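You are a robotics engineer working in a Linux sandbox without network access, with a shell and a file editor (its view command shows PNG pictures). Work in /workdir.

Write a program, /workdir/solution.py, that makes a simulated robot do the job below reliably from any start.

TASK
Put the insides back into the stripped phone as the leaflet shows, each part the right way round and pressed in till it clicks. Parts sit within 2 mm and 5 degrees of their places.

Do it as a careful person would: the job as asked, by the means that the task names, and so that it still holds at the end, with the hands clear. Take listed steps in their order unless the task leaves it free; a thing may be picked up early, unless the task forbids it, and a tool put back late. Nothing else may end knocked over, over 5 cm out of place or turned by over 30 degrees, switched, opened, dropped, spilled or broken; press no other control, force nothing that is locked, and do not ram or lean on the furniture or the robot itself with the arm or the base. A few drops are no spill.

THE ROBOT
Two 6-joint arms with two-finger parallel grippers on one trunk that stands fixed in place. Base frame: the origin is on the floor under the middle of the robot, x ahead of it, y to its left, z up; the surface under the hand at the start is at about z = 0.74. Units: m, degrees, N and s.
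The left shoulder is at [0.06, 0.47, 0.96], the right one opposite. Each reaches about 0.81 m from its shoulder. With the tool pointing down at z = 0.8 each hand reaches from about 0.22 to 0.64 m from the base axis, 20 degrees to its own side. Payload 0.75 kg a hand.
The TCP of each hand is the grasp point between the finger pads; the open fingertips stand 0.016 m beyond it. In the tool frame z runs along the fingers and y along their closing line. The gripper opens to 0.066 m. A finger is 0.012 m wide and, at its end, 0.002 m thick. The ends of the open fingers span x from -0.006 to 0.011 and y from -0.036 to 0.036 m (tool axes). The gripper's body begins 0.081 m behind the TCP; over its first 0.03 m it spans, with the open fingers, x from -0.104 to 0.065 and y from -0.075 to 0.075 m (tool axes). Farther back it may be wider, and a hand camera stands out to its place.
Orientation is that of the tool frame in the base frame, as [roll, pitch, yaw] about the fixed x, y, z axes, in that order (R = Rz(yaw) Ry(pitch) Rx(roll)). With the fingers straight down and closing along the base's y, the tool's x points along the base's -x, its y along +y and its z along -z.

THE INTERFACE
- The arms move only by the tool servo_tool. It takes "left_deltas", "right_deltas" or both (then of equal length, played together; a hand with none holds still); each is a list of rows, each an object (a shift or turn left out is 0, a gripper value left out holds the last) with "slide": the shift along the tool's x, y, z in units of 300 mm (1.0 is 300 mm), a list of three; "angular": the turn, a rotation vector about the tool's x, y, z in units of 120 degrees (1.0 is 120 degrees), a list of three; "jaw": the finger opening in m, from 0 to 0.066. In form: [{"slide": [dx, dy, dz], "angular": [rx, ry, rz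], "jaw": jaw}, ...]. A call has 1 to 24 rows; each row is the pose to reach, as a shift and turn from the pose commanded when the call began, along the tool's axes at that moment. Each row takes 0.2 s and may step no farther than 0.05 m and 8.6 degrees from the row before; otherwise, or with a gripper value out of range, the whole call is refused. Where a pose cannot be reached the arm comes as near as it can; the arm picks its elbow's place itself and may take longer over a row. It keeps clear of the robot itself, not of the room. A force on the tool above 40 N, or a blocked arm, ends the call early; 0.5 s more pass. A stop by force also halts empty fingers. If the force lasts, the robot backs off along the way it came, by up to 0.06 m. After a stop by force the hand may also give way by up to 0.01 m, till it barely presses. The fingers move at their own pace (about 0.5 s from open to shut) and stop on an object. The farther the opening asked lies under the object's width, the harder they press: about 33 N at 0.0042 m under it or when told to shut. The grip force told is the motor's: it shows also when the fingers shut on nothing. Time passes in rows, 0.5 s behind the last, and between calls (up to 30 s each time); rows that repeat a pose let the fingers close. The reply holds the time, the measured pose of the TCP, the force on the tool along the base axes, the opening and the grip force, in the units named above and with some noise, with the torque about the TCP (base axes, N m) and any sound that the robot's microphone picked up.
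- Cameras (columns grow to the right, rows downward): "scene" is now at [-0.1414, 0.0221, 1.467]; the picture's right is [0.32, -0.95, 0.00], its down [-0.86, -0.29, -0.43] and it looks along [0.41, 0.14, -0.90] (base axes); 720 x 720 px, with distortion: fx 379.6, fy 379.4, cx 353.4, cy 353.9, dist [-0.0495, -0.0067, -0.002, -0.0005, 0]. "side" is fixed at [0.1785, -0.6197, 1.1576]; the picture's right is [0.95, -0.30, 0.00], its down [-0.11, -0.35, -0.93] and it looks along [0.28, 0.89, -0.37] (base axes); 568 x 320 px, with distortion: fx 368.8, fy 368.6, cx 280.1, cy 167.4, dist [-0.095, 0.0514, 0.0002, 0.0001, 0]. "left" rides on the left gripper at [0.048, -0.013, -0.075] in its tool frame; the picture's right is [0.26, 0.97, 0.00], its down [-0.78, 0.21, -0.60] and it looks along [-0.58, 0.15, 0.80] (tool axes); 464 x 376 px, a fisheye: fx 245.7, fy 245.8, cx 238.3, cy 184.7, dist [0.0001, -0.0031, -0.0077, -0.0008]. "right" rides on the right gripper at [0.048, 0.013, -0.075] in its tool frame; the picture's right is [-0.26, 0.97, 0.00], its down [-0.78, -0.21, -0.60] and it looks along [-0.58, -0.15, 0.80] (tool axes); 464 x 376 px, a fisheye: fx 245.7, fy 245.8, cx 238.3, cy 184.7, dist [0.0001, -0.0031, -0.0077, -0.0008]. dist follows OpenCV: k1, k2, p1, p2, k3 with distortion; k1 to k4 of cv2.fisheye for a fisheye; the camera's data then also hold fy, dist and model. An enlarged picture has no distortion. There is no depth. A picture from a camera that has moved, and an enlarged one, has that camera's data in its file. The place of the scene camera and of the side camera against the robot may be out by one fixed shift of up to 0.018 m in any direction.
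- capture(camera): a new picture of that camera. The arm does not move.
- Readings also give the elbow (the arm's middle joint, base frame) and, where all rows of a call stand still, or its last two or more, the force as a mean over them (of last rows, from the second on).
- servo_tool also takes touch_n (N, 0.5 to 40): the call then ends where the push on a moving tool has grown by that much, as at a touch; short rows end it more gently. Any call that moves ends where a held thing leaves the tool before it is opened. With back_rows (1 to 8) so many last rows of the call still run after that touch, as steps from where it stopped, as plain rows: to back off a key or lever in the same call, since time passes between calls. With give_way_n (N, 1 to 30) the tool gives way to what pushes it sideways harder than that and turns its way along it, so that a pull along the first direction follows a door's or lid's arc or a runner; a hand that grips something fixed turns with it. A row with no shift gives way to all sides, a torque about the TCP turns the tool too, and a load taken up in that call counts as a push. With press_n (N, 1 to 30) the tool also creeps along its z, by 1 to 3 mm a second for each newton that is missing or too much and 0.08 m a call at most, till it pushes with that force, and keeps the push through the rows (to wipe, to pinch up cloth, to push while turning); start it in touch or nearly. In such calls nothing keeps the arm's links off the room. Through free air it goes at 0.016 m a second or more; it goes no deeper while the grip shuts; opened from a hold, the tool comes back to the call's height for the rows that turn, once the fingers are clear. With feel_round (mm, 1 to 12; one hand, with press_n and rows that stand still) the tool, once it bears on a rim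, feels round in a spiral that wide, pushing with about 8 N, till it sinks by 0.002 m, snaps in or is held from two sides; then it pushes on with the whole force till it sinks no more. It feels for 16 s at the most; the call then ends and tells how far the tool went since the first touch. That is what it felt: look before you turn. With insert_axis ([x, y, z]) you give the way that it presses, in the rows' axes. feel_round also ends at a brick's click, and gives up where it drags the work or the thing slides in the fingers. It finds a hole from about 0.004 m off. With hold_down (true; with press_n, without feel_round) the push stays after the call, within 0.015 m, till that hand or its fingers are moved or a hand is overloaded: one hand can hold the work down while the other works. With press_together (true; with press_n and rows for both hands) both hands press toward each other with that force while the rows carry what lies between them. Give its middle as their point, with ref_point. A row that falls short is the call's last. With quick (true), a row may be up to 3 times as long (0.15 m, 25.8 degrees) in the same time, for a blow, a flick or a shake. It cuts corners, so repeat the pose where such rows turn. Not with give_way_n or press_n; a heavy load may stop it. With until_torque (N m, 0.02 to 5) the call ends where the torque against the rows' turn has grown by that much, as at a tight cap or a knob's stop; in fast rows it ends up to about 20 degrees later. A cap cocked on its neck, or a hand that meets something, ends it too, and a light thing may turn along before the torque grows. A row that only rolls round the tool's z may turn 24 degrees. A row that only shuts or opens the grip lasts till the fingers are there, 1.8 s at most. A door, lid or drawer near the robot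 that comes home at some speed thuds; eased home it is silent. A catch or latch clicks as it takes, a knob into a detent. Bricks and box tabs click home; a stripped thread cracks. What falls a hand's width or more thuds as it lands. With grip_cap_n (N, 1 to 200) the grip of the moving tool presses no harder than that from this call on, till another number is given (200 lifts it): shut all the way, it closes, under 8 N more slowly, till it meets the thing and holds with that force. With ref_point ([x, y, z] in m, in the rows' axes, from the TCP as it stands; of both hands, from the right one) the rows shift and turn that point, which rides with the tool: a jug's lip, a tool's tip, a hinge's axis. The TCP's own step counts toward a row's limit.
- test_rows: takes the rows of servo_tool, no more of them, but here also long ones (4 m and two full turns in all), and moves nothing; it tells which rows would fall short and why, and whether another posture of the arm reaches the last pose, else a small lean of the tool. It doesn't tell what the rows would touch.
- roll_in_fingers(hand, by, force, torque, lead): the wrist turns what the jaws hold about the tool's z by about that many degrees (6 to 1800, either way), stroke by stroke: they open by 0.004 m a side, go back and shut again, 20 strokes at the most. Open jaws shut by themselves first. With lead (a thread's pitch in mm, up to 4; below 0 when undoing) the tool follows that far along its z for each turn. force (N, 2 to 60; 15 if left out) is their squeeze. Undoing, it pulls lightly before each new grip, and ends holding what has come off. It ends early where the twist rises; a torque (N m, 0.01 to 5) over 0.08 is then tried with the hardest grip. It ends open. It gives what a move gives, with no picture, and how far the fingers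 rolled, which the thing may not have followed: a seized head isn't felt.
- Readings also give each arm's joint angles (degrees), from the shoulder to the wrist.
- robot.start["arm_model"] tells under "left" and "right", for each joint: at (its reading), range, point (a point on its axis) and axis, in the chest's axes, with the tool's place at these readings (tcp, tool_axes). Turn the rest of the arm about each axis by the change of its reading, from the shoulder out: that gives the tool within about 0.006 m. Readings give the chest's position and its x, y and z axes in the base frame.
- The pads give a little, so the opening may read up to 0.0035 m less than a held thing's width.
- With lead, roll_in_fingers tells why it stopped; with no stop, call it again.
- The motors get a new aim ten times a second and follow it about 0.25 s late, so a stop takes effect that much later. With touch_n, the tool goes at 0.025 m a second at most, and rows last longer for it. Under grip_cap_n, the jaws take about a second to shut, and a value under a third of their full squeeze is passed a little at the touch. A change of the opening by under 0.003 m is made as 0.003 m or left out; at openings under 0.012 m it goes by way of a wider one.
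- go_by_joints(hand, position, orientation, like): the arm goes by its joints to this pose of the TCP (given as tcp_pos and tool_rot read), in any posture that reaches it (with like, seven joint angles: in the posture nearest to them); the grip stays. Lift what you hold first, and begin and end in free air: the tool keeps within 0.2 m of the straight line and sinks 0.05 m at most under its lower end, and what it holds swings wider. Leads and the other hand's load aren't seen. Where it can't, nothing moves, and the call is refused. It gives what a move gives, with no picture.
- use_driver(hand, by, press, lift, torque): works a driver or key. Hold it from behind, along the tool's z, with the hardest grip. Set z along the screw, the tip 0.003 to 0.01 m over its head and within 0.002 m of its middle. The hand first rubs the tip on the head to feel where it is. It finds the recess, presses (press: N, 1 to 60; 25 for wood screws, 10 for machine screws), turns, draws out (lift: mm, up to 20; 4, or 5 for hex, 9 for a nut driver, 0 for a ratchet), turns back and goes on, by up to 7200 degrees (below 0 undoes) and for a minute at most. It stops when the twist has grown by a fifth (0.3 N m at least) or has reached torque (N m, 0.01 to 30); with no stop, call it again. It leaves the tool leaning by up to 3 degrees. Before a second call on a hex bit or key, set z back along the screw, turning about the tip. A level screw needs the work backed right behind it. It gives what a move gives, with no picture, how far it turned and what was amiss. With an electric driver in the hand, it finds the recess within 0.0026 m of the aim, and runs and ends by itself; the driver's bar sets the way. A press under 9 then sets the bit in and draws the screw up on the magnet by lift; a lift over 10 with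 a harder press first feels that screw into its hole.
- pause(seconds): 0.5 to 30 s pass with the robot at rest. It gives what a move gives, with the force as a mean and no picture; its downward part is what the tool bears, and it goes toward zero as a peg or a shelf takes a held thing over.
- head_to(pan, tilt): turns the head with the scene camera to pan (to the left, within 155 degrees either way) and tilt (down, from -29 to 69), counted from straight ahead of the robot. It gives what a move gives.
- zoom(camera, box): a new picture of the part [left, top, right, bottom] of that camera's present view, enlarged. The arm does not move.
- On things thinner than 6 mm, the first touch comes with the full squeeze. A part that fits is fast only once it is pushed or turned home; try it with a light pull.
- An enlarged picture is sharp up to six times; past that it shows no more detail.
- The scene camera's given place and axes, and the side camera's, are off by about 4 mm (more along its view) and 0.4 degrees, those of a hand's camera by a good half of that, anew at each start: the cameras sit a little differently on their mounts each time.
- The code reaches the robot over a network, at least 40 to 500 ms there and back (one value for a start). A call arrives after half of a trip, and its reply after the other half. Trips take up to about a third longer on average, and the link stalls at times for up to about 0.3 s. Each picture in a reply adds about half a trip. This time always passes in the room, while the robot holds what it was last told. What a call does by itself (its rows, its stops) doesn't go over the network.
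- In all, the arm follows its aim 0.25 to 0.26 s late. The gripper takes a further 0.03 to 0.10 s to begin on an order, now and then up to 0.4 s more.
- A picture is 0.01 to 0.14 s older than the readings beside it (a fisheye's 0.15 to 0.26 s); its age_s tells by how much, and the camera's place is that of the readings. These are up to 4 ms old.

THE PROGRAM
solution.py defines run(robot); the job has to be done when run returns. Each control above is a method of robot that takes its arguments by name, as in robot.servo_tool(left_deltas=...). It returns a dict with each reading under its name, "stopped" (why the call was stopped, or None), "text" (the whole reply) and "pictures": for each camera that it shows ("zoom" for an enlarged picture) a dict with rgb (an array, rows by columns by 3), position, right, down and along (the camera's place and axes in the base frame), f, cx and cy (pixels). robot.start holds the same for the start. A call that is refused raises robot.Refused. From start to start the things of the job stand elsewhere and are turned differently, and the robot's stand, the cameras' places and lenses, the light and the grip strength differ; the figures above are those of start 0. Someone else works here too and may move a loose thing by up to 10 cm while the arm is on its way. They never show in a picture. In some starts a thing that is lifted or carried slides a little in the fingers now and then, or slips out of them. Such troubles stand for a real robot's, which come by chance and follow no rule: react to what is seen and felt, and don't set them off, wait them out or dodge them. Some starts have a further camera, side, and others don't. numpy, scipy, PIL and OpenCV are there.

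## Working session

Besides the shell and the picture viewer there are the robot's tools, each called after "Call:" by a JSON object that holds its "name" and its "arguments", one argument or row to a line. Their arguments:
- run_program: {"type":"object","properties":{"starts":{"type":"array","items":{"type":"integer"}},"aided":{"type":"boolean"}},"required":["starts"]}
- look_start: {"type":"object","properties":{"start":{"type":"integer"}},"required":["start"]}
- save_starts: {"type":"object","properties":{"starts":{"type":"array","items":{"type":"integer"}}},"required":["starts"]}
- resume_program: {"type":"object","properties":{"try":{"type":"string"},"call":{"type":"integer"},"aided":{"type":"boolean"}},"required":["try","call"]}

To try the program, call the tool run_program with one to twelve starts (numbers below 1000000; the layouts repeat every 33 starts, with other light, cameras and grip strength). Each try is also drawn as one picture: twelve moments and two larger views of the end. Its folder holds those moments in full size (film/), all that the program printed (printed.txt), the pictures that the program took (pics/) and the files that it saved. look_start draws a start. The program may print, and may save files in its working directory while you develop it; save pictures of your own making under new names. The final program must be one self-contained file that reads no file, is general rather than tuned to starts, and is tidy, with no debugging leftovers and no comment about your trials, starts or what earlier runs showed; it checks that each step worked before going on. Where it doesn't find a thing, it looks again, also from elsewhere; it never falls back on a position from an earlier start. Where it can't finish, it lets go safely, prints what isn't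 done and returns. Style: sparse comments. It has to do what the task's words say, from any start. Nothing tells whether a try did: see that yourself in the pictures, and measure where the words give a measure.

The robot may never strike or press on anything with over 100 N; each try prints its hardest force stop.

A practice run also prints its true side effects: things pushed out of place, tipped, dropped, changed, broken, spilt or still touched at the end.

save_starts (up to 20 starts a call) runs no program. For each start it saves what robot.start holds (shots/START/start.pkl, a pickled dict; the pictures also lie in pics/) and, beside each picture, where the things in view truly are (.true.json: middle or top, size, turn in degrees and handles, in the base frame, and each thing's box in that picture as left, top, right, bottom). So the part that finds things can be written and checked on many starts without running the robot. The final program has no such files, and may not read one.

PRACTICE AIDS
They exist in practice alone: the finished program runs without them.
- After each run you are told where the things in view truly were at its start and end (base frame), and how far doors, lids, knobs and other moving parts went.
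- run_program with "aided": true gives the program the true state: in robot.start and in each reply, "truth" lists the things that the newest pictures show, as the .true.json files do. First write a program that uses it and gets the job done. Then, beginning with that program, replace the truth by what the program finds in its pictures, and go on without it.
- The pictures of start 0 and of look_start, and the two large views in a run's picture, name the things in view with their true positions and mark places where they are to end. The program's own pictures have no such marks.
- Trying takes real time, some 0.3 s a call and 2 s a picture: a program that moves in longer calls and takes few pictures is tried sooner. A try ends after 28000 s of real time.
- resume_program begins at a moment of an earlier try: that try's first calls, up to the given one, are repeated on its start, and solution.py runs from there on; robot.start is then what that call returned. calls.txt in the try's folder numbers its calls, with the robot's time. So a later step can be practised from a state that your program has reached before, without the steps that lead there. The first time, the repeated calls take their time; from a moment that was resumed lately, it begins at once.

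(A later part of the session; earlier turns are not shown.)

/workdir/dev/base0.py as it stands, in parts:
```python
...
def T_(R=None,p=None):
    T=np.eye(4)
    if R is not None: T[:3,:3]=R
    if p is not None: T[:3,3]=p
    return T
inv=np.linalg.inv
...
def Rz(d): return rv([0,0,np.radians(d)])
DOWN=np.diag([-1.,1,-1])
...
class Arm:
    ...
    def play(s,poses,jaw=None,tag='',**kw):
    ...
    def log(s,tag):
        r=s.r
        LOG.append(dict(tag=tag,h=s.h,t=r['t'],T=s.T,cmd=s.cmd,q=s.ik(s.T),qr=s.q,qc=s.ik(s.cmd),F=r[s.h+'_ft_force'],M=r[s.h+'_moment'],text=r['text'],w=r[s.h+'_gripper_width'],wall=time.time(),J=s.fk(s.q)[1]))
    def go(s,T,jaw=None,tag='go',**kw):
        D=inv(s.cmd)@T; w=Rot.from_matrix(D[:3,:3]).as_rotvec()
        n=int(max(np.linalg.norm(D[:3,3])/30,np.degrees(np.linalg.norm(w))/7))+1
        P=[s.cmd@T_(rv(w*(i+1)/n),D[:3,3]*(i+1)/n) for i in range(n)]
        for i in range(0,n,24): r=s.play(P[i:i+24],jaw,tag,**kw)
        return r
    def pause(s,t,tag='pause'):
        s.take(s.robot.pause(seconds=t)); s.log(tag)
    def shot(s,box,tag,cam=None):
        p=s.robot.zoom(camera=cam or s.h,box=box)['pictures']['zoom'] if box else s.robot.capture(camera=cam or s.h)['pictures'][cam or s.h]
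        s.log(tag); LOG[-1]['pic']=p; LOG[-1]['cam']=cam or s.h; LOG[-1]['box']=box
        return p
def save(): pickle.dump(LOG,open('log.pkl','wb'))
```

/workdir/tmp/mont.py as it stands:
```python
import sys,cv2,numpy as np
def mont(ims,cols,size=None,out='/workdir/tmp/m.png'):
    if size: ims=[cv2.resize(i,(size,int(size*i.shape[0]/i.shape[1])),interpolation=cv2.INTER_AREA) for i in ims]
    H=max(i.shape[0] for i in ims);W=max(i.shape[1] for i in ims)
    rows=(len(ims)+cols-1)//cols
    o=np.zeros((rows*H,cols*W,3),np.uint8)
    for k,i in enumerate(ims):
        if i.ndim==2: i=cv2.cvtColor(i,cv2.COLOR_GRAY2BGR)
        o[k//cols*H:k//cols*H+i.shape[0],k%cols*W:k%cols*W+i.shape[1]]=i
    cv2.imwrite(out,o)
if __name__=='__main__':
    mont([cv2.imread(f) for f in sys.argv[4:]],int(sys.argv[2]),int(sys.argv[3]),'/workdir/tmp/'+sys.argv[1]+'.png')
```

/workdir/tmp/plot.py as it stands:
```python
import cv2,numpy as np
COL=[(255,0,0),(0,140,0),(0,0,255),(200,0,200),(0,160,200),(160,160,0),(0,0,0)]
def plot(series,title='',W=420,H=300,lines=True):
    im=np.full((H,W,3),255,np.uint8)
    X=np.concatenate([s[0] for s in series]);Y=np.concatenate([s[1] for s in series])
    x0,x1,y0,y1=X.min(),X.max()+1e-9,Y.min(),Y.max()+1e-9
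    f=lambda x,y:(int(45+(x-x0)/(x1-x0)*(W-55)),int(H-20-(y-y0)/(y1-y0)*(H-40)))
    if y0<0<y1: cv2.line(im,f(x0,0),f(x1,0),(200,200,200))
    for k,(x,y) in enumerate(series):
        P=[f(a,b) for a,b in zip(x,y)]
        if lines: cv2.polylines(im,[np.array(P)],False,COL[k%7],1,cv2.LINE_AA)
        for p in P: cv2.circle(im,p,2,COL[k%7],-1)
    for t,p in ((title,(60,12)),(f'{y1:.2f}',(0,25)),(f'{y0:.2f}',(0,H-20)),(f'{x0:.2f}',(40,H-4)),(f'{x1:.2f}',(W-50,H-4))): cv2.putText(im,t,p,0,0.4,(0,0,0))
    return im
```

Call:
{"name": "run_program", "arguments": {
  "starts": [0],
  "aided": true
}}

```text
start 0: the program ran to its end; ended at 188 s after 210 calls; force stops 0; side effects: none; picture: runs/007_start0/film.png
truly, at the start (base frame, m): main board middle [0.423, 0.318, 0.755], turned -85.0 degrees; charging board middle [0.404, -0.053, 0.755], turned -86.0 degrees; earpiece middle [0.415, 0.403, 0.755], turned -85.0 degrees; front camera middle [0.418, 0.368, 0.756], turned -85.0 degrees; main camera middle [0.344, 0.302, 0.757], turned -85.0 degrees; wide camera middle [0.336, 0.391, 0.756], turned -85.0 degrees; zoom camera middle [0.34, 0.346, 0.756], turned 5.0 degrees; loudspeaker middle [0.324, -0.061, 0.755], turned -86.0 degrees; vibration motor middle [0.327, -0.106, 0.755], turned 4.0 degrees; phone battery middle [0.409, -0.127, 0.755], turned -86.0 degrees; board shield middle [0.502, 0.325, 0.754], turned -85.0 degrees; speaker cover middle [0.33, -0.15, 0.754], turned -86.0 degrees; charging coil middle [0.496, 0.395, 0.754], turned -85.0 degrees; stripped phone frame middle [0.44, 0.13, 0.764], turned -86.0 degrees; short parts rest middle [0.372, -0.103, 0.747], turned -86.0 degrees; long parts rest middle [0.419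, 0.354, 0.747], turned -85.0 degrees
truly, at the end (base frame, m): main board middle [0.423, 0.318, 0.755], turned -85.0 degrees; charging board middle [0.404, -0.053, 0.755], turned -86.0 degrees; earpiece middle [0.415, 0.403, 0.755], turned -85.0 degrees; front camera middle [0.418, 0.368, 0.756], turned -85.0 degrees; main camera middle [0.344, 0.302, 0.757], turned -85.0 degrees; wide camera middle [0.336, 0.391, 0.756], turned -85.0 degrees; zoom camera middle [0.34, 0.346, 0.756], turned 5.0 degrees; loudspeaker middle [0.324, -0.061, 0.755], turned -86.0 degrees; vibration motor middle [0.327, -0.106, 0.755], turned 4.0 degrees; phone battery middle [0.409, -0.127, 0.755], turned -86.0 degrees; board shield middle [0.502, 0.325, 0.754], turned -85.0 degrees; speaker cover middle [0.33, -0.15, 0.754], turned -86.0 degrees; charging coil middle [0.496, 0.395, 0.754], turned -85.0 degrees; stripped phone frame middle [0.44, 0.13, 0.764], turned -86.0 degrees; long parts rest middle [0.419, 0.354, 0.747], turned -85.0 degrees; leaflet middle [0.7, 0.099, 0.871], turned -89.0 degrees
every row is in reach
left hand would fall short: row 1 (row 1: joint 2 at its end (1 is at the shoulder); short by 0.488 m and 0.0 degrees; no clear posture reaches the last pose from here)
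```

```bash
cd /workdir; cat > tmp/a1.py <<'E'
import pickle,numpy as np,sys
from plot import plot;from mont import mont
np.set_printoptions(precision=2,suppress=True,linewidth=200,floatmode='fixed',sign=' ')
L=pickle.load(open('/workdir/runs/007_start0/log.pkl','rb'))
q0=L[3]['qc'];p0=L[3]['cmd'][:3,3]
for l in L:
    if l['tag'] in('zero','up','dn','dnp'):
        print(l['tag'],l['t'],(l['T'][:3,3]-p0).round(1).tolist(),np.degrees(l['qr']-q0),l['F'])
ims=[]
S=[l for l in L if l['tag']=='j1']
x=np.degrees([l['qc'][1]-q0[1] for l in S])
ims.append(plot([(x,np.degrees([(l['q']-q0)[j] for l in S])) for j in range(6)],'j1'))
ims.append(plot([(x,np.array([l['F'][j] for l in S])) for j in range(3)],'j1 F'))
for a in range(3):
    S=[l for l in L if l['tag']=='xyz'[a]]
    x=np.arange(len(S))
    ims.append(plot([(x,np.array([(l['T'][:3,3]-p0)[j] for l in S])) for j in range(3)]+[(x,np.array([(l['cmd'][:3,3]-p0)[a] for l in S]))],'xyz'[a]))
    ims.append(plot([(x,np.degrees([(l['q']-q0)[j] for l in S])) for j in range(6)],'q'))
mont(ims,4)
E
python3 tmp/a1.py
```

```text
zero 7.2 [-2.2, 2.9, -2.7] [-0.12  0.14  0.26  0.07  0.46 -0.16] [-3.8, 2.8, 0.6]
zero 8.0 [-2.2, 2.9, -2.7] [-0.12  0.14  0.26  0.07  0.46 -0.16] [-3.6, 3.3, 0.7]
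zero 8.7 [-2.2, 2.9, -2.7] [-0.12  0.14  0.26  0.07  0.46 -0.16] [-4.1, 3.7, 0.3]
zero 9.5 [-2.2, 2.9, -2.7] [-0.12  0.14  0.26  0.07  0.46 -0.16] [-3.0, 3.1, 0.5]
zero 10.3 [-2.2, 2.8, -2.7] [-0.12  0.14  0.26  0.07  0.46 -0.16] [-3.8, 3.0, 0.4]
zero 11.0 [-2.2, 2.8, -2.7] [-0.12  0.14  0.26  0.07  0.46 -0.16] [-3.1, 3.8, 0.1]
zero 11.8 [-2.2, 2.8, -2.7] [-0.12  0.14  0.26  0.07  0.46 -0.16] [-4.0, 3.2, -0.2]
zero 12.6 [-2.2, 2.8, -2.7] [-0.12  0.14  0.26  0.07  0.46 -0.16] [-3.2, 2.6, 0.4]
zero 13.3 [-2.2, 2.8, -2.7] [-0.12  0.14  0.26  0.07  0.46 -0.16] [-2.7, 3.1, 0.0]
zero 14.1 [-2.2, 2.8, -2.7] [-0.12  0.14  0.26  0.07  0.46 -0.16] [-3.7, 2.5, -0.1]
up 138.6 [-3.8, 3.9, 8.4] [-0.02  0.04 -1.84 -0.03  4.46 -0.06] [-0.6, 0.5, -1.0]
dn 139.3 [-0.4, 0.4, 2.4] [-0.02 -0.06 -0.44 -0.03  0.96 -0.06] [1.5, -1.1, 0.5]
dnp 140.4 [-0.3, 0.3, 1.5] [-0.02 -0.06 -0.34 -0.03  0.76 -0.06] [0.6, -1.0, 1.1]
up 141.2 [-3.7, 3.7, 9.2] [-0.02  0.04 -1.94 -0.03  4.56 -0.06] [-0.3, 0.2, -1.1]
dn 141.9 [1.0, -0.6, 3.5] [-0.02  0.14 -1.04 -0.03  1.16 -0.06] [0.5, -0.3, 0.6]
dnp 143.0 [1.1, -0.8, 2.6] [-0.02  0.14 -0.94 -0.03  0.96 -0.06] [0.5, -1.4, 1.4]
up 143.7 [-4.1, 4.1, 7.2] [-0.02  0.14 -1.84 -0.03  4.36 -0.06] [-0.4, -0.3, -1.2]
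dn 144.5 [2.1, -0.4, 3.8] [-0.12  0.24 -1.14 -0.03  1.26 -0.16] [0.3, -1.1, 1.2]
dnp 145.6 [2.0, -0.3, 2.4] [-0.12  0.34 -1.14 -0.03  1.16 -0.16] [-0.3, -0.4, 1.4]
up 146.3 [-3.7, 5.1, 7.6] [-0.12  0.04 -1.74 -0.03  4.36 -0.16] [0.0, 1.2, -2.8]
dn 147.1 [0.9, 0.9, 3.6] [-0.12 -0.06 -0.64 -0.03  1.06 -0.16] [0.5, -0.4, 1.6]
dnp 148.1 [0.9, 0.8, 3.2] [-0.12 -0.06 -0.54 -0.03  0.86 -0.16] [0.3, -1.2, 1.3]
up 149.1 [-5.0, 6.1, 7.7] [-0.12 -0.26 -1.14 -0.03  4.16 -0.16] [-0.3, 0.7, -1.1]
dn 150.9 [1.0, 0.9, 2.4] [-0.12  0.04 -0.54 -0.03  0.76 -0.16] [1.7, -0.8, 1.1]
dnp 151.9 [1.0, 0.9, 2.3] [-0.12  0.04 -0.54 -0.03  0.76 -0.16] [0.7, -0.5, 1.5]
up 152.7 [-4.2, 5.7, 7.7] [-0.12 -0.06 -1.34 -0.03  4.26 -0.16] [-0.9, 0.8, -1.6]
dn 154.4 [1.0, 0.7, 3.2] [-0.12 -0.06 -0.54 -0.03  0.86 -0.16] [0.6, -1.4, 1.0]
dnp 155.5 [0.8, 0.8, 2.8] [-0.12 -0.06 -0.44 -0.03  0.86 -0.16] [0.8, -0.6, 1.3]
up 156.3 [-2.3, 3.7, 10.7] [-0.12 -0.06 -2.14 -0.03  4.56 -0.16] [-0.4, 0.3, -2.1]
dn 158.0 [1.0, 0.5, 3.0] [-0.12 -0.06 -0.54 -0.03  0.86 -0.16] [0.8, -1.2, 1.2]
dnp 159.1 [1.0, 0.5, 2.9] [-0.12 -0.06 -0.54 -0.03  0.86 -0.16] [1.4, 0.1, 1.6]
up 159.8 [-2.9, 4.3, 9.2] [-0.12  0.04 -1.94 -0.03  4.36 -0.16] [-0.5, 0.6, -3.2]
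dn 161.6 [1.1, 0.7, 2.4] [-0.12  0.04 -0.54 -0.03  0.76 -0.16] [1.1, -1.0, 1.4]
dnp 162.7 [1.1, 0.7, 2.3] [-0.12  0.04 -0.54 -0.03  0.76 -0.16] [1.2, -1.7, 1.3]
up 163.4 [-4.0, 5.2, 7.6] [-0.12  0.04 -1.54 -0.03  4.36 -0.16] [-0.5, -0.3, -2.5]
dn 168.0 [1.0, 0.5, 2.7] [-0.12 -0.06 -0.54 -0.03  0.86 -0.16] [0.8, -1.5, 1.4]
dnp 169.2 [1.0, 0.5, 2.7] [-0.12 -0.06 -0.54 -0.03  0.76 -0.16] [0.6, -0.8, 0.9]
up 169.9 [-2.0, 3.7, 10.4] [-0.12  0.04 -2.14 -0.03  4.56 -0.16] [-0.2, 0.9, -1.5]
dn 174.5 [0.9, -0.0, 1.5] [-0.02  0.14 -0.64 -0.03  0.76 -0.16] [0.4, -1.3, 0.6]
dnp 175.6 [0.9, -0.1, 1.5] [-0.02  0.14 -0.64 -0.03  0.76 -0.16] [0.0, -0.3, 1.4]
up 176.3 [-3.2, 3.7, 7.9] [-0.02  0.24 -2.04 -0.03  4.46 -0.16] [-0.5, 0.1, -2.4]
dn 180.9 [-0.3, 1.0, -0.1] [-0.02  0.14 -0.34 -0.03  0.76 -0.16] [1.2, -1.3, 1.0]
dnp 181.9 [-0.3, 1.0, -0.1] [-0.02  0.14 -0.34 -0.03  0.66 -0.16] [2.0, -0.9, 1.2]
up 182.7 [-4.2, 4.7, 6.7] [-0.02  0.14 -1.54 -0.03  4.16 -0.16] [-0.1, 0.4, -2.3]
dn 187.3 [0.3, 0.8, 1.2] [-0.02  0.14 -0.54 -0.03  0.86 -0.16] [0.1, -0.5, 1.4]
dnp 188.3 [0.5, 0.6, 1.2] [-0.02  0.14 -0.54 -0.03  0.76 -0.16] [0.2, -0.6, 1.1]
```

View /workdir/tmp/m.png

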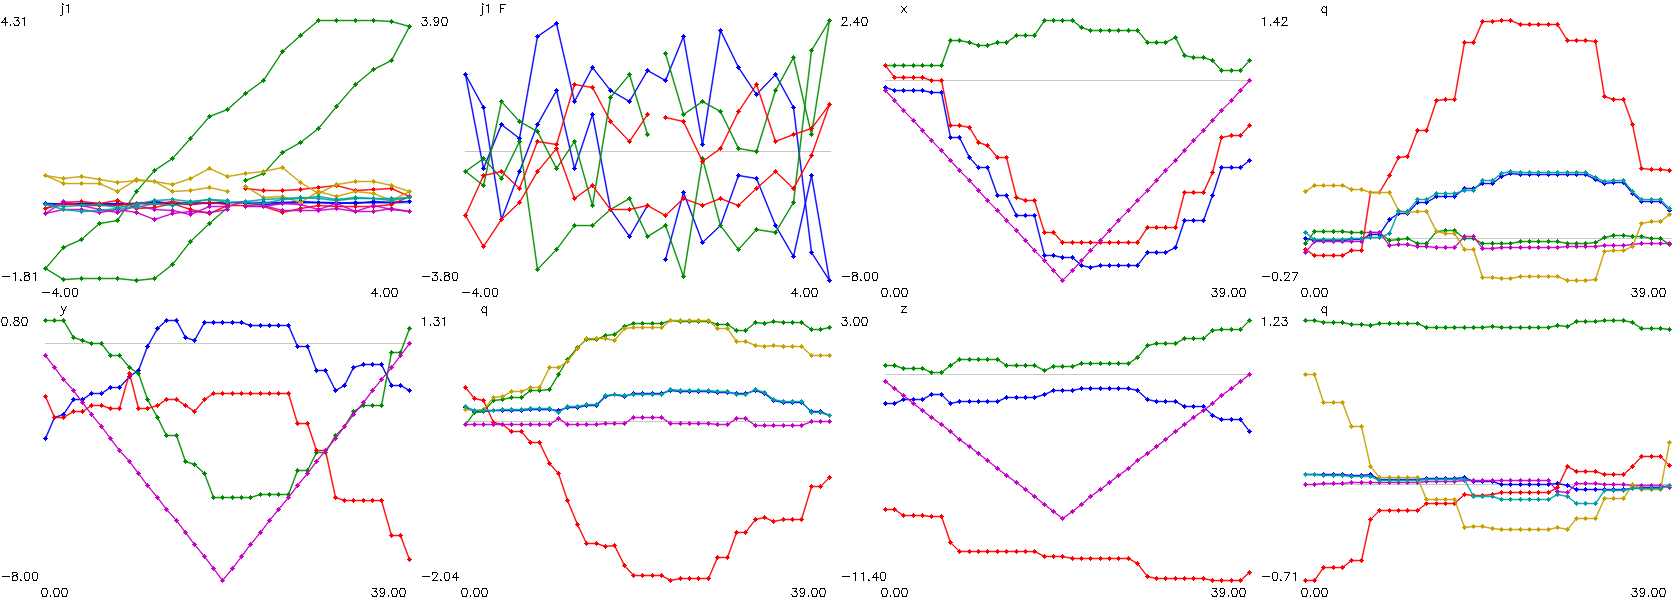

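```bash
cd /workdir
cat >> dev/base0.py <<'E'
def campose(h):
    s=-1 if h=='left' else 1
    R=np.array([[-s*0.26,0.97,0],[-0.78,-s*0.21,-0.60],[-0.58,-s*0.15,0.80]]).T
    return T_(Rot.from_matrix(R).as_matrix(),[48,13*s,-75])
def fbox(A,X):
    C=inv(A.T@campose(A.h)); c=np.array(X)@C[:3,:3].T+C[:3,3]
    p=A.robot.start['pictures'][A.h]
    r=np.hypot(c[:,0],c[:,1]);th=np.arctan2(r,c[:,2])
    u=c[:,:2]*(th/r)[:,None]*p['f']+[p['cx'],p['cy']]
    lo=np.clip(u.min(0),0,[440,350]);hi=np.clip(u.max(0),lo+20,[464,376])
    return [int(v) for v in (*lo,*hi)]
def sq(c,w,h): return [np.array(c)+[a*w/2,b*h/2,0] for a in(-1,1) for b in (-1,1)]
E
cat > dev/e3.py <<'E'
def run(robot):
    T={t['name']:t for t in robot.start['truth']}
    L,R=Arm(robot,'left'),Arm(robot,'right')
    L.log('start');R.log('start')
    R.go(T_(DOWN,[330,-350,1000]))
    C=lambda n:np.array(T[n]['centre'])*1000
    c=C('stripped phone frame')
    def at(A,p,yaw,off,h):
        Rm=Rz(yaw)@DOWN
        A.go(T_(Rm,p-Rm[:,0]*off+[0,0,h+30]));A.go(T_(Rm,p-Rm[:,0]*off+[0,0,h]));A.pause(1)
    for yaw in (0,90,-90):
        at(L,c,yaw,25 if yaw==0 else 40,75)
        L.shot(fbox(L,sq(c,110,190)),f'phone|{yaw}')
        for dy in (-52,0,52):
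            for dx in (-20,20):
                L.shot(fbox(L,sq(c+[dx,dy,0],40,52)),f'phone|{yaw}')
    for A,rest,names in ((L,'long parts rest',['main board','earpiece','front camera','main camera','wide camera','zoom camera','board shield','charging coil']),(R,'short parts rest',['charging board','loudspeaker','vibration motor','phone battery','speaker cover'])):
        for yaw in (0,-90 if A is L else 90):
            at(A,C(rest),yaw,40,150)
            A.shot([100,0,370,200],f'{rest}|{yaw}')
            for n in names:
                at(A,C(n),yaw,0,50)
                w=max(T[n]['size'])*1000*.8+22
                A.shot(fbox(A,sq(C(n),w,w)),f'{n}|{yaw}')
                A.shot([110,10,370,250],f'{n}|{yaw}')
        at(A,C(rest),0,0,70)
        for w in (66,45,25,10):
            A.play([A.cmd]*3,jaw=w);A.pause(.5)
            A.shot(None,f'jaw|{w}')
            A.shot([238-int(w*1.25)-25,80,238+int(w*1.25)+25,190],f'jaw|{w}')
        A.play([A.cmd]*3,jaw=66)
    save()
E
cat dev/base0.py dev/e3.py > solution.py
```

```text
(no output)
```

Call:
{"name": "run_program", "arguments": {
  "starts": [0],
  "aided": true
}}

```text
start 0: the program ran to its end; ended at 184 s after 218 calls; force stops 0; side effects: none; picture: runs/008_start0/film.png
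truly, at the start (base frame, m): main board middle [0.423, 0.318, 0.755], turned -85.0 degrees; charging board middle [0.404, -0.053, 0.755], turned -86.0 degrees; earpiece middle [0.415, 0.403, 0.755], turned -85.0 degrees; front camera middle [0.418, 0.368, 0.756], turned -85.0 degrees; main camera middle [0.344, 0.302, 0.757], turned -85.0 degrees; wide camera middle [0.336, 0.391, 0.756], turned -85.0 degrees; zoom camera middle [0.34, 0.346, 0.756], turned 5.0 degrees; loudspeaker middle [0.324, -0.061, 0.755], turned -86.0 degrees; vibration motor middle [0.327, -0.106, 0.755], turned 4.0 degrees; phone battery middle [0.409, -0.127, 0.755], turned -86.0 degrees; board shield middle [0.502, 0.325, 0.754], turned -85.0 degrees; speaker cover middle [0.33, -0.15, 0.754], turned -86.0 degrees; charging coil middle [0.496, 0.395, 0.754], turned -85.0 degrees; stripped phone frame middle [0.44, 0.13, 0.764], turned -86.0 degrees; short parts rest middle [0.372, -0.103, 0.747], turned -86.0 degrees; long parts rest middle [0.419, 0.354, 0.747], turned -85.0 degrees
truly, at the end (base frame, m): main board middle [0.423, 0.318, 0.755], turned -85.0 degrees; charging board middle [0.404, -0.053, 0.755], turned -86.0 degrees; earpiece middle [0.415, 0.403, 0.755], turned -85.0 degrees; front camera middle [0.418, 0.368, 0.756], turned -85.0 degrees; main camera middle [0.344, 0.302, 0.757], turned -85.0 degrees; wide camera middle [0.336, 0.391, 0.756], turned -85.0 degrees; zoom camera middle [0.34, 0.346, 0.756], turned 5.0 degrees; loudspeaker middle [0.324, -0.061, 0.755], turned -86.0 degrees; vibration motor middle [0.327, -0.106, 0.755], turned 4.0 degrees; phone battery middle [0.409, -0.127, 0.755], turned -86.0 degrees; board shield middle [0.502, 0.325,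 0.754], turned -85.0 degrees; speaker cover middle [0.33, -0.15, 0.754], turned -86.0 degrees; charging coil middle [0.496, 0.395, 0.754], turned -85.0 degrees; long parts rest middle [0.419, 0.354, 0.747], turned -85.0 degrees; short parts rest middle [0.372, -0.103, 0.747], turned -86.0 degrees; green slim plug middle [0.449, -0.256, 0.744], turned -86.0 degrees
```

```bash
cd /workdir; cat > tmp/a2.py <<'E'
import pickle,numpy as np,sys,cv2
from mont import mont
L=pickle.load(open('/workdir/runs/008_start0/log.pkl','rb'))
print(np.mean([b['wall']-a['wall'] for a,b in zip(L,L[1:]) if 'pic' in b]))
P=[l for l in L if 'pic' in l]
seen=set();ims=[]
for l in P:
    if l['tag'] in seen or not l['tag'].endswith('|0') : continue
    seen.add(l['tag']);ims.append(l['pic']['rgb'][...,::-1])
mont(ims,4)
E
python3 tmp/a2.py
```

```text
0.38703770791330644
```

View /workdir/tmp/m.png

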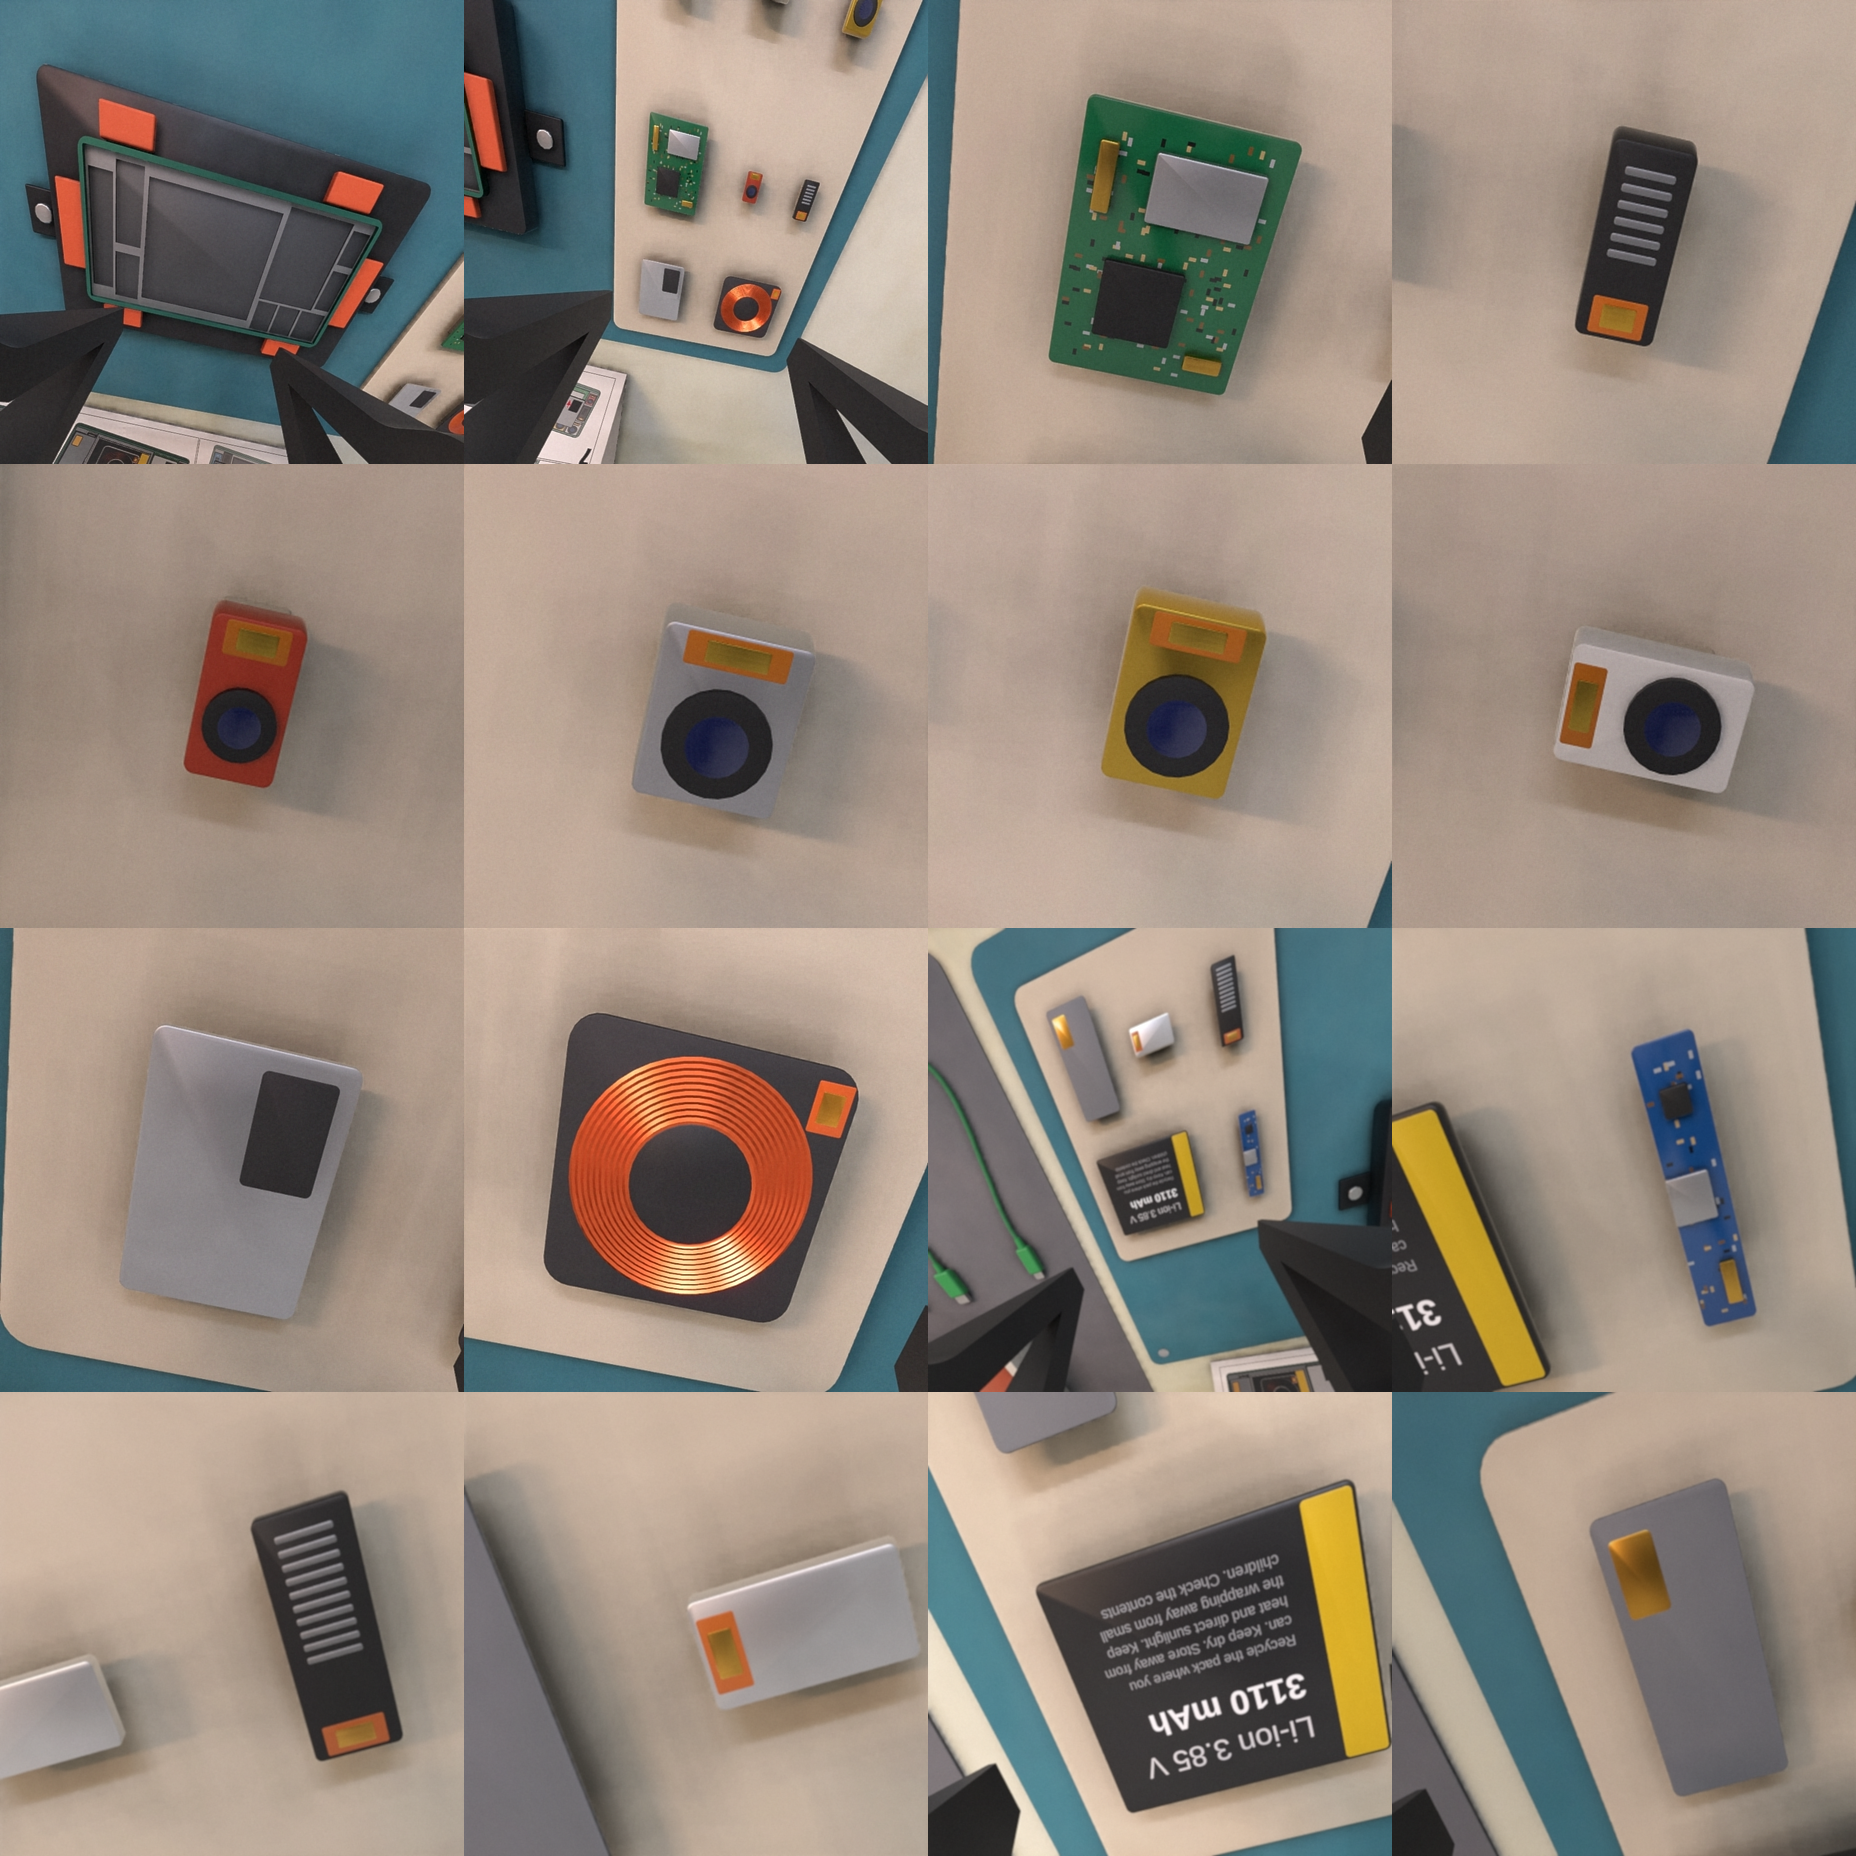

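```bash
cd /workdir; cat > tmp/a3.py <<'E'
import pickle,numpy as np,sys,cv2
np.set_printoptions(precision=1,suppress=True)
D={'mb':((34,46),[(1089,93),(1303,141),(1224,395),(1048,360)],[[(1157,153),(1268,177),(1251,243),(1145,222)],[(1105,259),(1185,276),(1168,347),(1092,332)],[(1102,139),(1119,143),(1107,213),(1091,210)],[(1185,355),(1222,363),(1218,377),(1182,370)]]),
'ear':((9,22),[(1612,135),(1698,153),(1651,347),(1574,332)],[[(1594,295),(1649,305),(1641,341),(1587,330)],[(1604,303),(1636,309),(1632,333),(1599,326)],[(1625,170),(1676,181)],[(1608,252),(1656,262)]]),
'front':((9,16),[(213,610),(307,629),(271,789),(182,771)],[[(228,618),(293,631),(285,667),(221,654)],[(238,628),(280,637),(275,657),(234,649)],[(202,726),(276,726)]]),
'main':((15,18),[(665,620),(816,651),(772,820),(630,791)],[[(688,629),(794,652),(786,684),(682,663)],[(708,639),(772,652),(767,674),(704,661)],[(660,745),(772,745)]]),
'wide':((13,18),[(1133,604),(1267,631),(1225,800),(1099,775)],[[(1156,611),(1247,630),(1239,663),(1149,644)],[(1124,726),(1228,726)]]),
'zoom':((12,18),[(1551,756),(1574,641),(1756,679),(1724,794)],[[(1576,662),(1608,669),(1590,749),(1559,742)],[(1672,678),(1672,776)]]),
'shield':((32,44),[(156,1024),(364,1068),(294,1321),(118,1286)],[[(263,1070),(340,1086),(311,1199),(239,1185)]]),
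'coil':((46,46),[(573,1007),(864,1071),(782,1326),(540,1281)],[[(569,1180),(813,1180),(692,1056),(690,1295)],[(629,1183),(752,1183)],[(821,1079),(857,1088),(840,1138),(806,1130)]]),
'cb':((11,54),[(1630,1047),(1692,1028),(1758,1315),(1705,1328)],[[(1659,1088),(1686,1081),(1694,1115),(1667,1122)],[(1665,1181),(1708,1170),(1719,1216),(1677,1228)],[(1719,1262),(1737,1258),(1747,1299),(1729,1304)]]),
'ls':((13,34),[(251,1521),(348,1495),(404,1741),(317,1763)],[[(322,1724),(384,1711),(391,1741),(330,1756)],[(274,1540),(333,1524)],[(307,1661),(362,1646)]]),
'motor':((13,24),[(717,1710),(686,1601),(895,1543),(921,1656)],[[(696,1620),(733,1610),(754,1686),(718,1695)]]),
'bat':((68,58),[(1035,1586),(1356,1478),(1396,1750),(1130,1814)],[[(1299,1501),(1353,1484),(1390,1747),(1346,1758)]]),
'cover':((25,56),[(1588,1521),(1724,1477),(1789,1771),(1674,1798)],[[(1608,1540),(1650,1528),(1671,1610),(1632,1621)]])}
def Hm(s,c): return cv2.getPerspectiveTransform(np.float32(c),np.float32([[1,-1],[-1,-1],[-1,1],[1,1]])*np.float32(s)/2)
for n,(s,c,ds) in D.items():
    H=Hm(s,c);o=n
    for d in ds:
        p=cv2.perspectiveTransform(np.float32([d]),H)[0];o+=f' {p.mean(0)}{np.ptp(p,axis=0)};'
    print(o)
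L=pickle.load(open('/workdir/runs/008_start0/log.pkl','rb'))
P=[l['pic'] for l in L if l['tag']=='phone|0']
K=lambda p:np.array([[p['f'],0,p['cx']],[0,p['f'],p['cy']],[0,0,1]])
H=Hm((152,74),[(77,134),(386,221),(323,349),(85,302)])
S=np.array([[7,0,700],[0,-7,420],[0,0,1.]])
out=np.zeros((840,1400,3),np.uint8)
for p in P:
    cv2.warpPerspective(np.ascontiguousarray(p['rgb'][...,::-1]),S@H@K(P[0])@np.linalg.inv(K(p)),(1400,840),out,borderMode=cv2.BORDER_TRANSPARENT)
cv2.imwrite('tmp/m.png',out)
E
python3 tmp/a3.py
```

```text
mb [ -4.4 -11.3][18.6 11. ]; [2.8 8.8][14.3 13.8]; [ 12.4 -11.4][ 2.8 11.2]; [-11.4  18.1][7.1 3.1];
ear [-0.1  8.3][6.3 4.4]; [-0.   8.3][3.8 2.9]; [-0.2 -7.8][5.4 0. ]; [-0.2  1.1][5.4 0. ];
front [-0.1 -5.8][6.2 3.5]; [-0.1 -5.8][4. 2.]; [-0.1  2.4][7.  1.5];
main [-0.2 -6.9][10.6  3.4]; [-0.2 -6.9][6.4 2.2]; [-0.1  2.3][11.   2.4];
wide [-0.2 -7.1][8.9 3.4]; [-0.   2.2][10.   2.1];
zoom [ 0.2 -6.8][8.4 3.3]; [0.4 2.3][9.7 2.3];
shield [-7.2 -9.6][12.2 18.4];
coil [-0.2 -0.3][40.6 40. ]; [-0.2 -0.3][20.5  4.2]; [-19.7 -16.5][6.  8.1];
cb [  0.  -16.4][5. 6.]; [1.6 1. ][8.3 9.1]; [-2.2 18.7][3.7 9. ];
ls [-0.1 14.1][9.1 5. ]; [  0.2 -14. ][8. 0.]; [0.2 2.3][7.9 0.1];
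motor [ 0.4 -9.3][9.  4.4];
bat [-27.8  -0.2][11.  56.3];
cover [  6.2 -16.7][ 8.  14.7];
```

View /workdir/tmp/m.png

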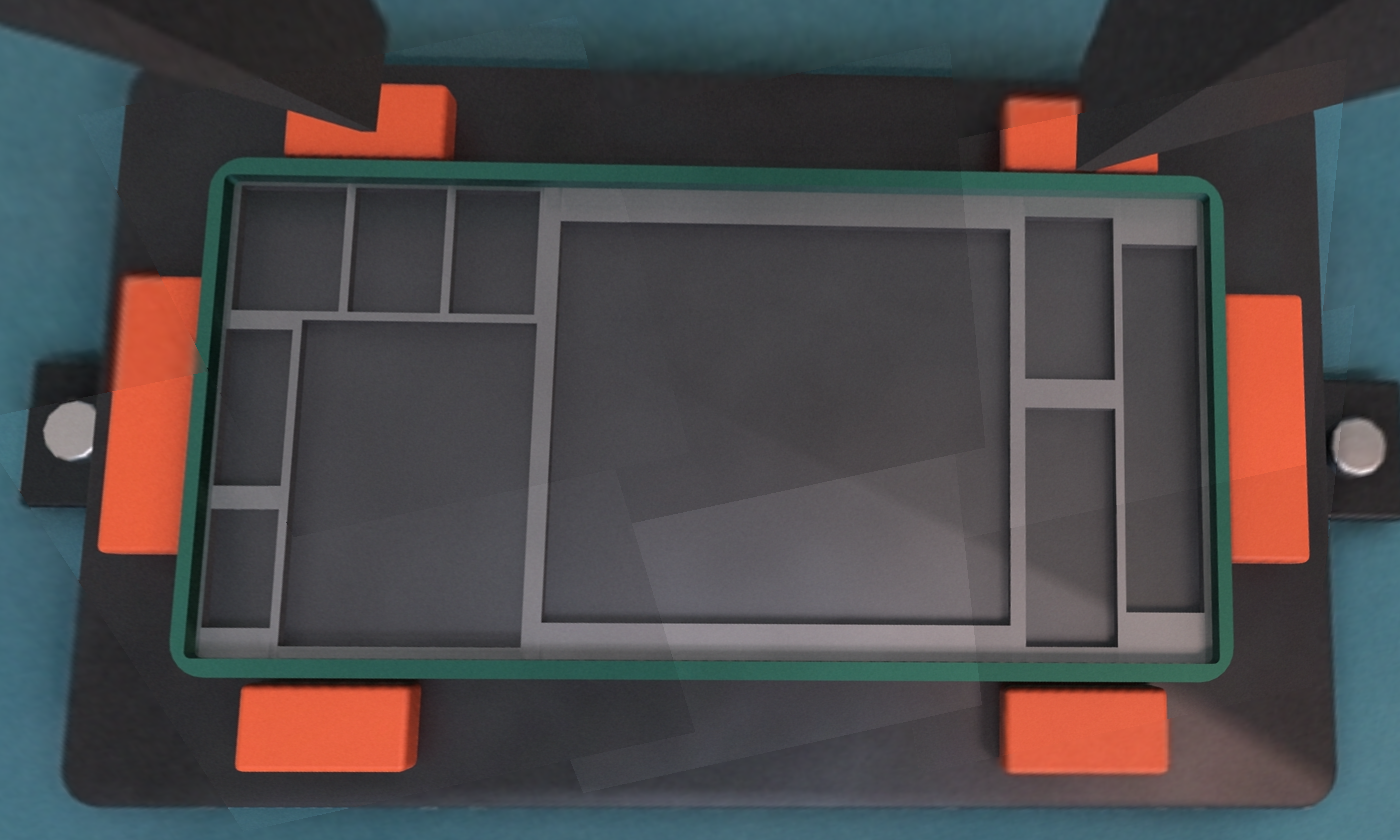

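```bash
cd /workdir; cat >> tmp/a3.py <<'E'
Hi=np.linalg.inv(S@H)
bk=lambda pts:cv2.perspectiveTransform(np.float64([pts]),Hi)[0]
ok,r,t=cv2.solvePnP(np.float64([[-76,37,7.5],[76,37,7.5],[76,-37,7.5],[-76,-37,7.5]]),bk([(213,157),(1222,177),(1234,682),(167,677)]),K(P[0]),None,flags=cv2.SOLVEPNP_SQPNP)
R=cv2.Rodrigues(r)[0];o=-R.T@t[:,0]
def onz(pts,z):
    d=np.c_[bk(pts),np.ones(len(pts))]@np.linalg.inv(K(P[0])).T@R
    return (o+d*((z-o[2])/d[:,2])[:,None])[:,:2]
print('---',o)
for n,pts,z in [('main',[(241,186),(339,311)],4),('wide',[(356,188),(440,313)],4),('zoom',[(456,189),(534,315)],4),('ear',[(227,329),(280,486)],4),('front',[(212,508),(271,628)],4),('mb',[(302,320),(521,647)],4),('bat',[(560,222),(1010,625)],4),('motor',[(1025,217),(1114,380)],4),('ls',[(1026,408),(1118,647)],4),('cb',[(1122,244),(1203,613)],4),('in',[(226,173),(1218,663)],7.5),('b1',[(240,687),(408,769)],5),('b2',[(1007,690),(1167,771)],5),('b3',[(1228,295),(1308,560)],5),('b4',[(124,279),(178,550)],5),('hold',[(128,72),(1338,806)],0),('scr',[(1333,447),(1384,447)],-14),('scr',[(43,430),(98,430)],-14),('tab',[(35,362),(90,506)],-17)]:
    p=onz(pts,z);print(n,p.mean(0),np.ptp(p,axis=0))
from mont import mont
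ims=[l['pic']['rgb'][...,::-1] for l in L if l['tag'][:3]=='jaw' and l['h']=='left']
mont([(255*(i/255.)**.6).astype(np.uint8) for i in ims[0::2]+ims[1::2]],4)
print([(l['w']) for l in L if l['tag'][:3]=='jaw'])
for h in ('left','right'):
  A=[]
  for l in L:
    if 'pic' in l and l['h']==h:
        p=l['pic'];A.append(np.linalg.inv(l['T'])@np.vstack([np.c_[p['right'],p['down'],p['along'],p['position']*1000],[0,0,0,1]]))
  print(np.mean(A,0).round(4).tolist(),np.std(A,0)[:3,3])
E
python3 tmp/a3.py | sed -n '/---/,$p'
```

```text
--- [ 13.5 -26.  156.8]
main [-65.5  24.8] [16.  18.7]
wide [-49.4  24.8] [13.8 18.7]
zoom [-34.8  24.8] [12.8 19. ]
ear [-69.    1.1] [ 9.6 22.8]
front [-68.8 -22. ] [ 9.9 16.9]
mb [-45.3  -9.4] [35.1 46.9]
bat [9.4 0.1] [69.2 58.8]
motor [53.2 19.2] [13.6 24.8]
ls [ 53.3 -15. ] [13.7 34.8]
cb [67.2  0.1] [11.5 55.1]
in [-0.1  0.1] [147.6  69. ]
b1 [-54.9 -44.1] [24.5 11.1]
b2 [ 55.1 -44.1] [23.5 11.2]
b3 [83.1  0. ] [11.2 39.4]
b4 [-83.2  -0.1] [11.4 39. ]
hold [-0.1 -1. ] [189.3 108.8]
scr [107.5  -0.1] [8.9 0.1]
scr [-108.     0.2] [8.8 0.1]
tab [-111.4    0.1] [11.4 23.5]
[0.0659, 0.0659, 0.0451, 0.0451, 0.025, 0.025, 0.0099, 0.0099, 0.0659, 0.0659, 0.0451, 0.0451, 0.025, 0.025, 0.0099, 0.0099]
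[[0.2561, -0.7753, -0.5774, 47.8179], [0.9667, 0.2054, 0.153, -13.4244], [-0.0, -0.5973, 0.8021, -76.768], [0.0, 0.0, 0.0, 1.0]] [0.1 0.2 0.2]
[[-0.256, -0.7757, -0.5769, 47.5673], [0.9667, -0.2052, -0.153, 12.6018], [0.0003, -0.5969, 0.8023, -74.2288], [0.0, 0.0, 0.0, 1.0]] [0.1 0.2 0.1]
```

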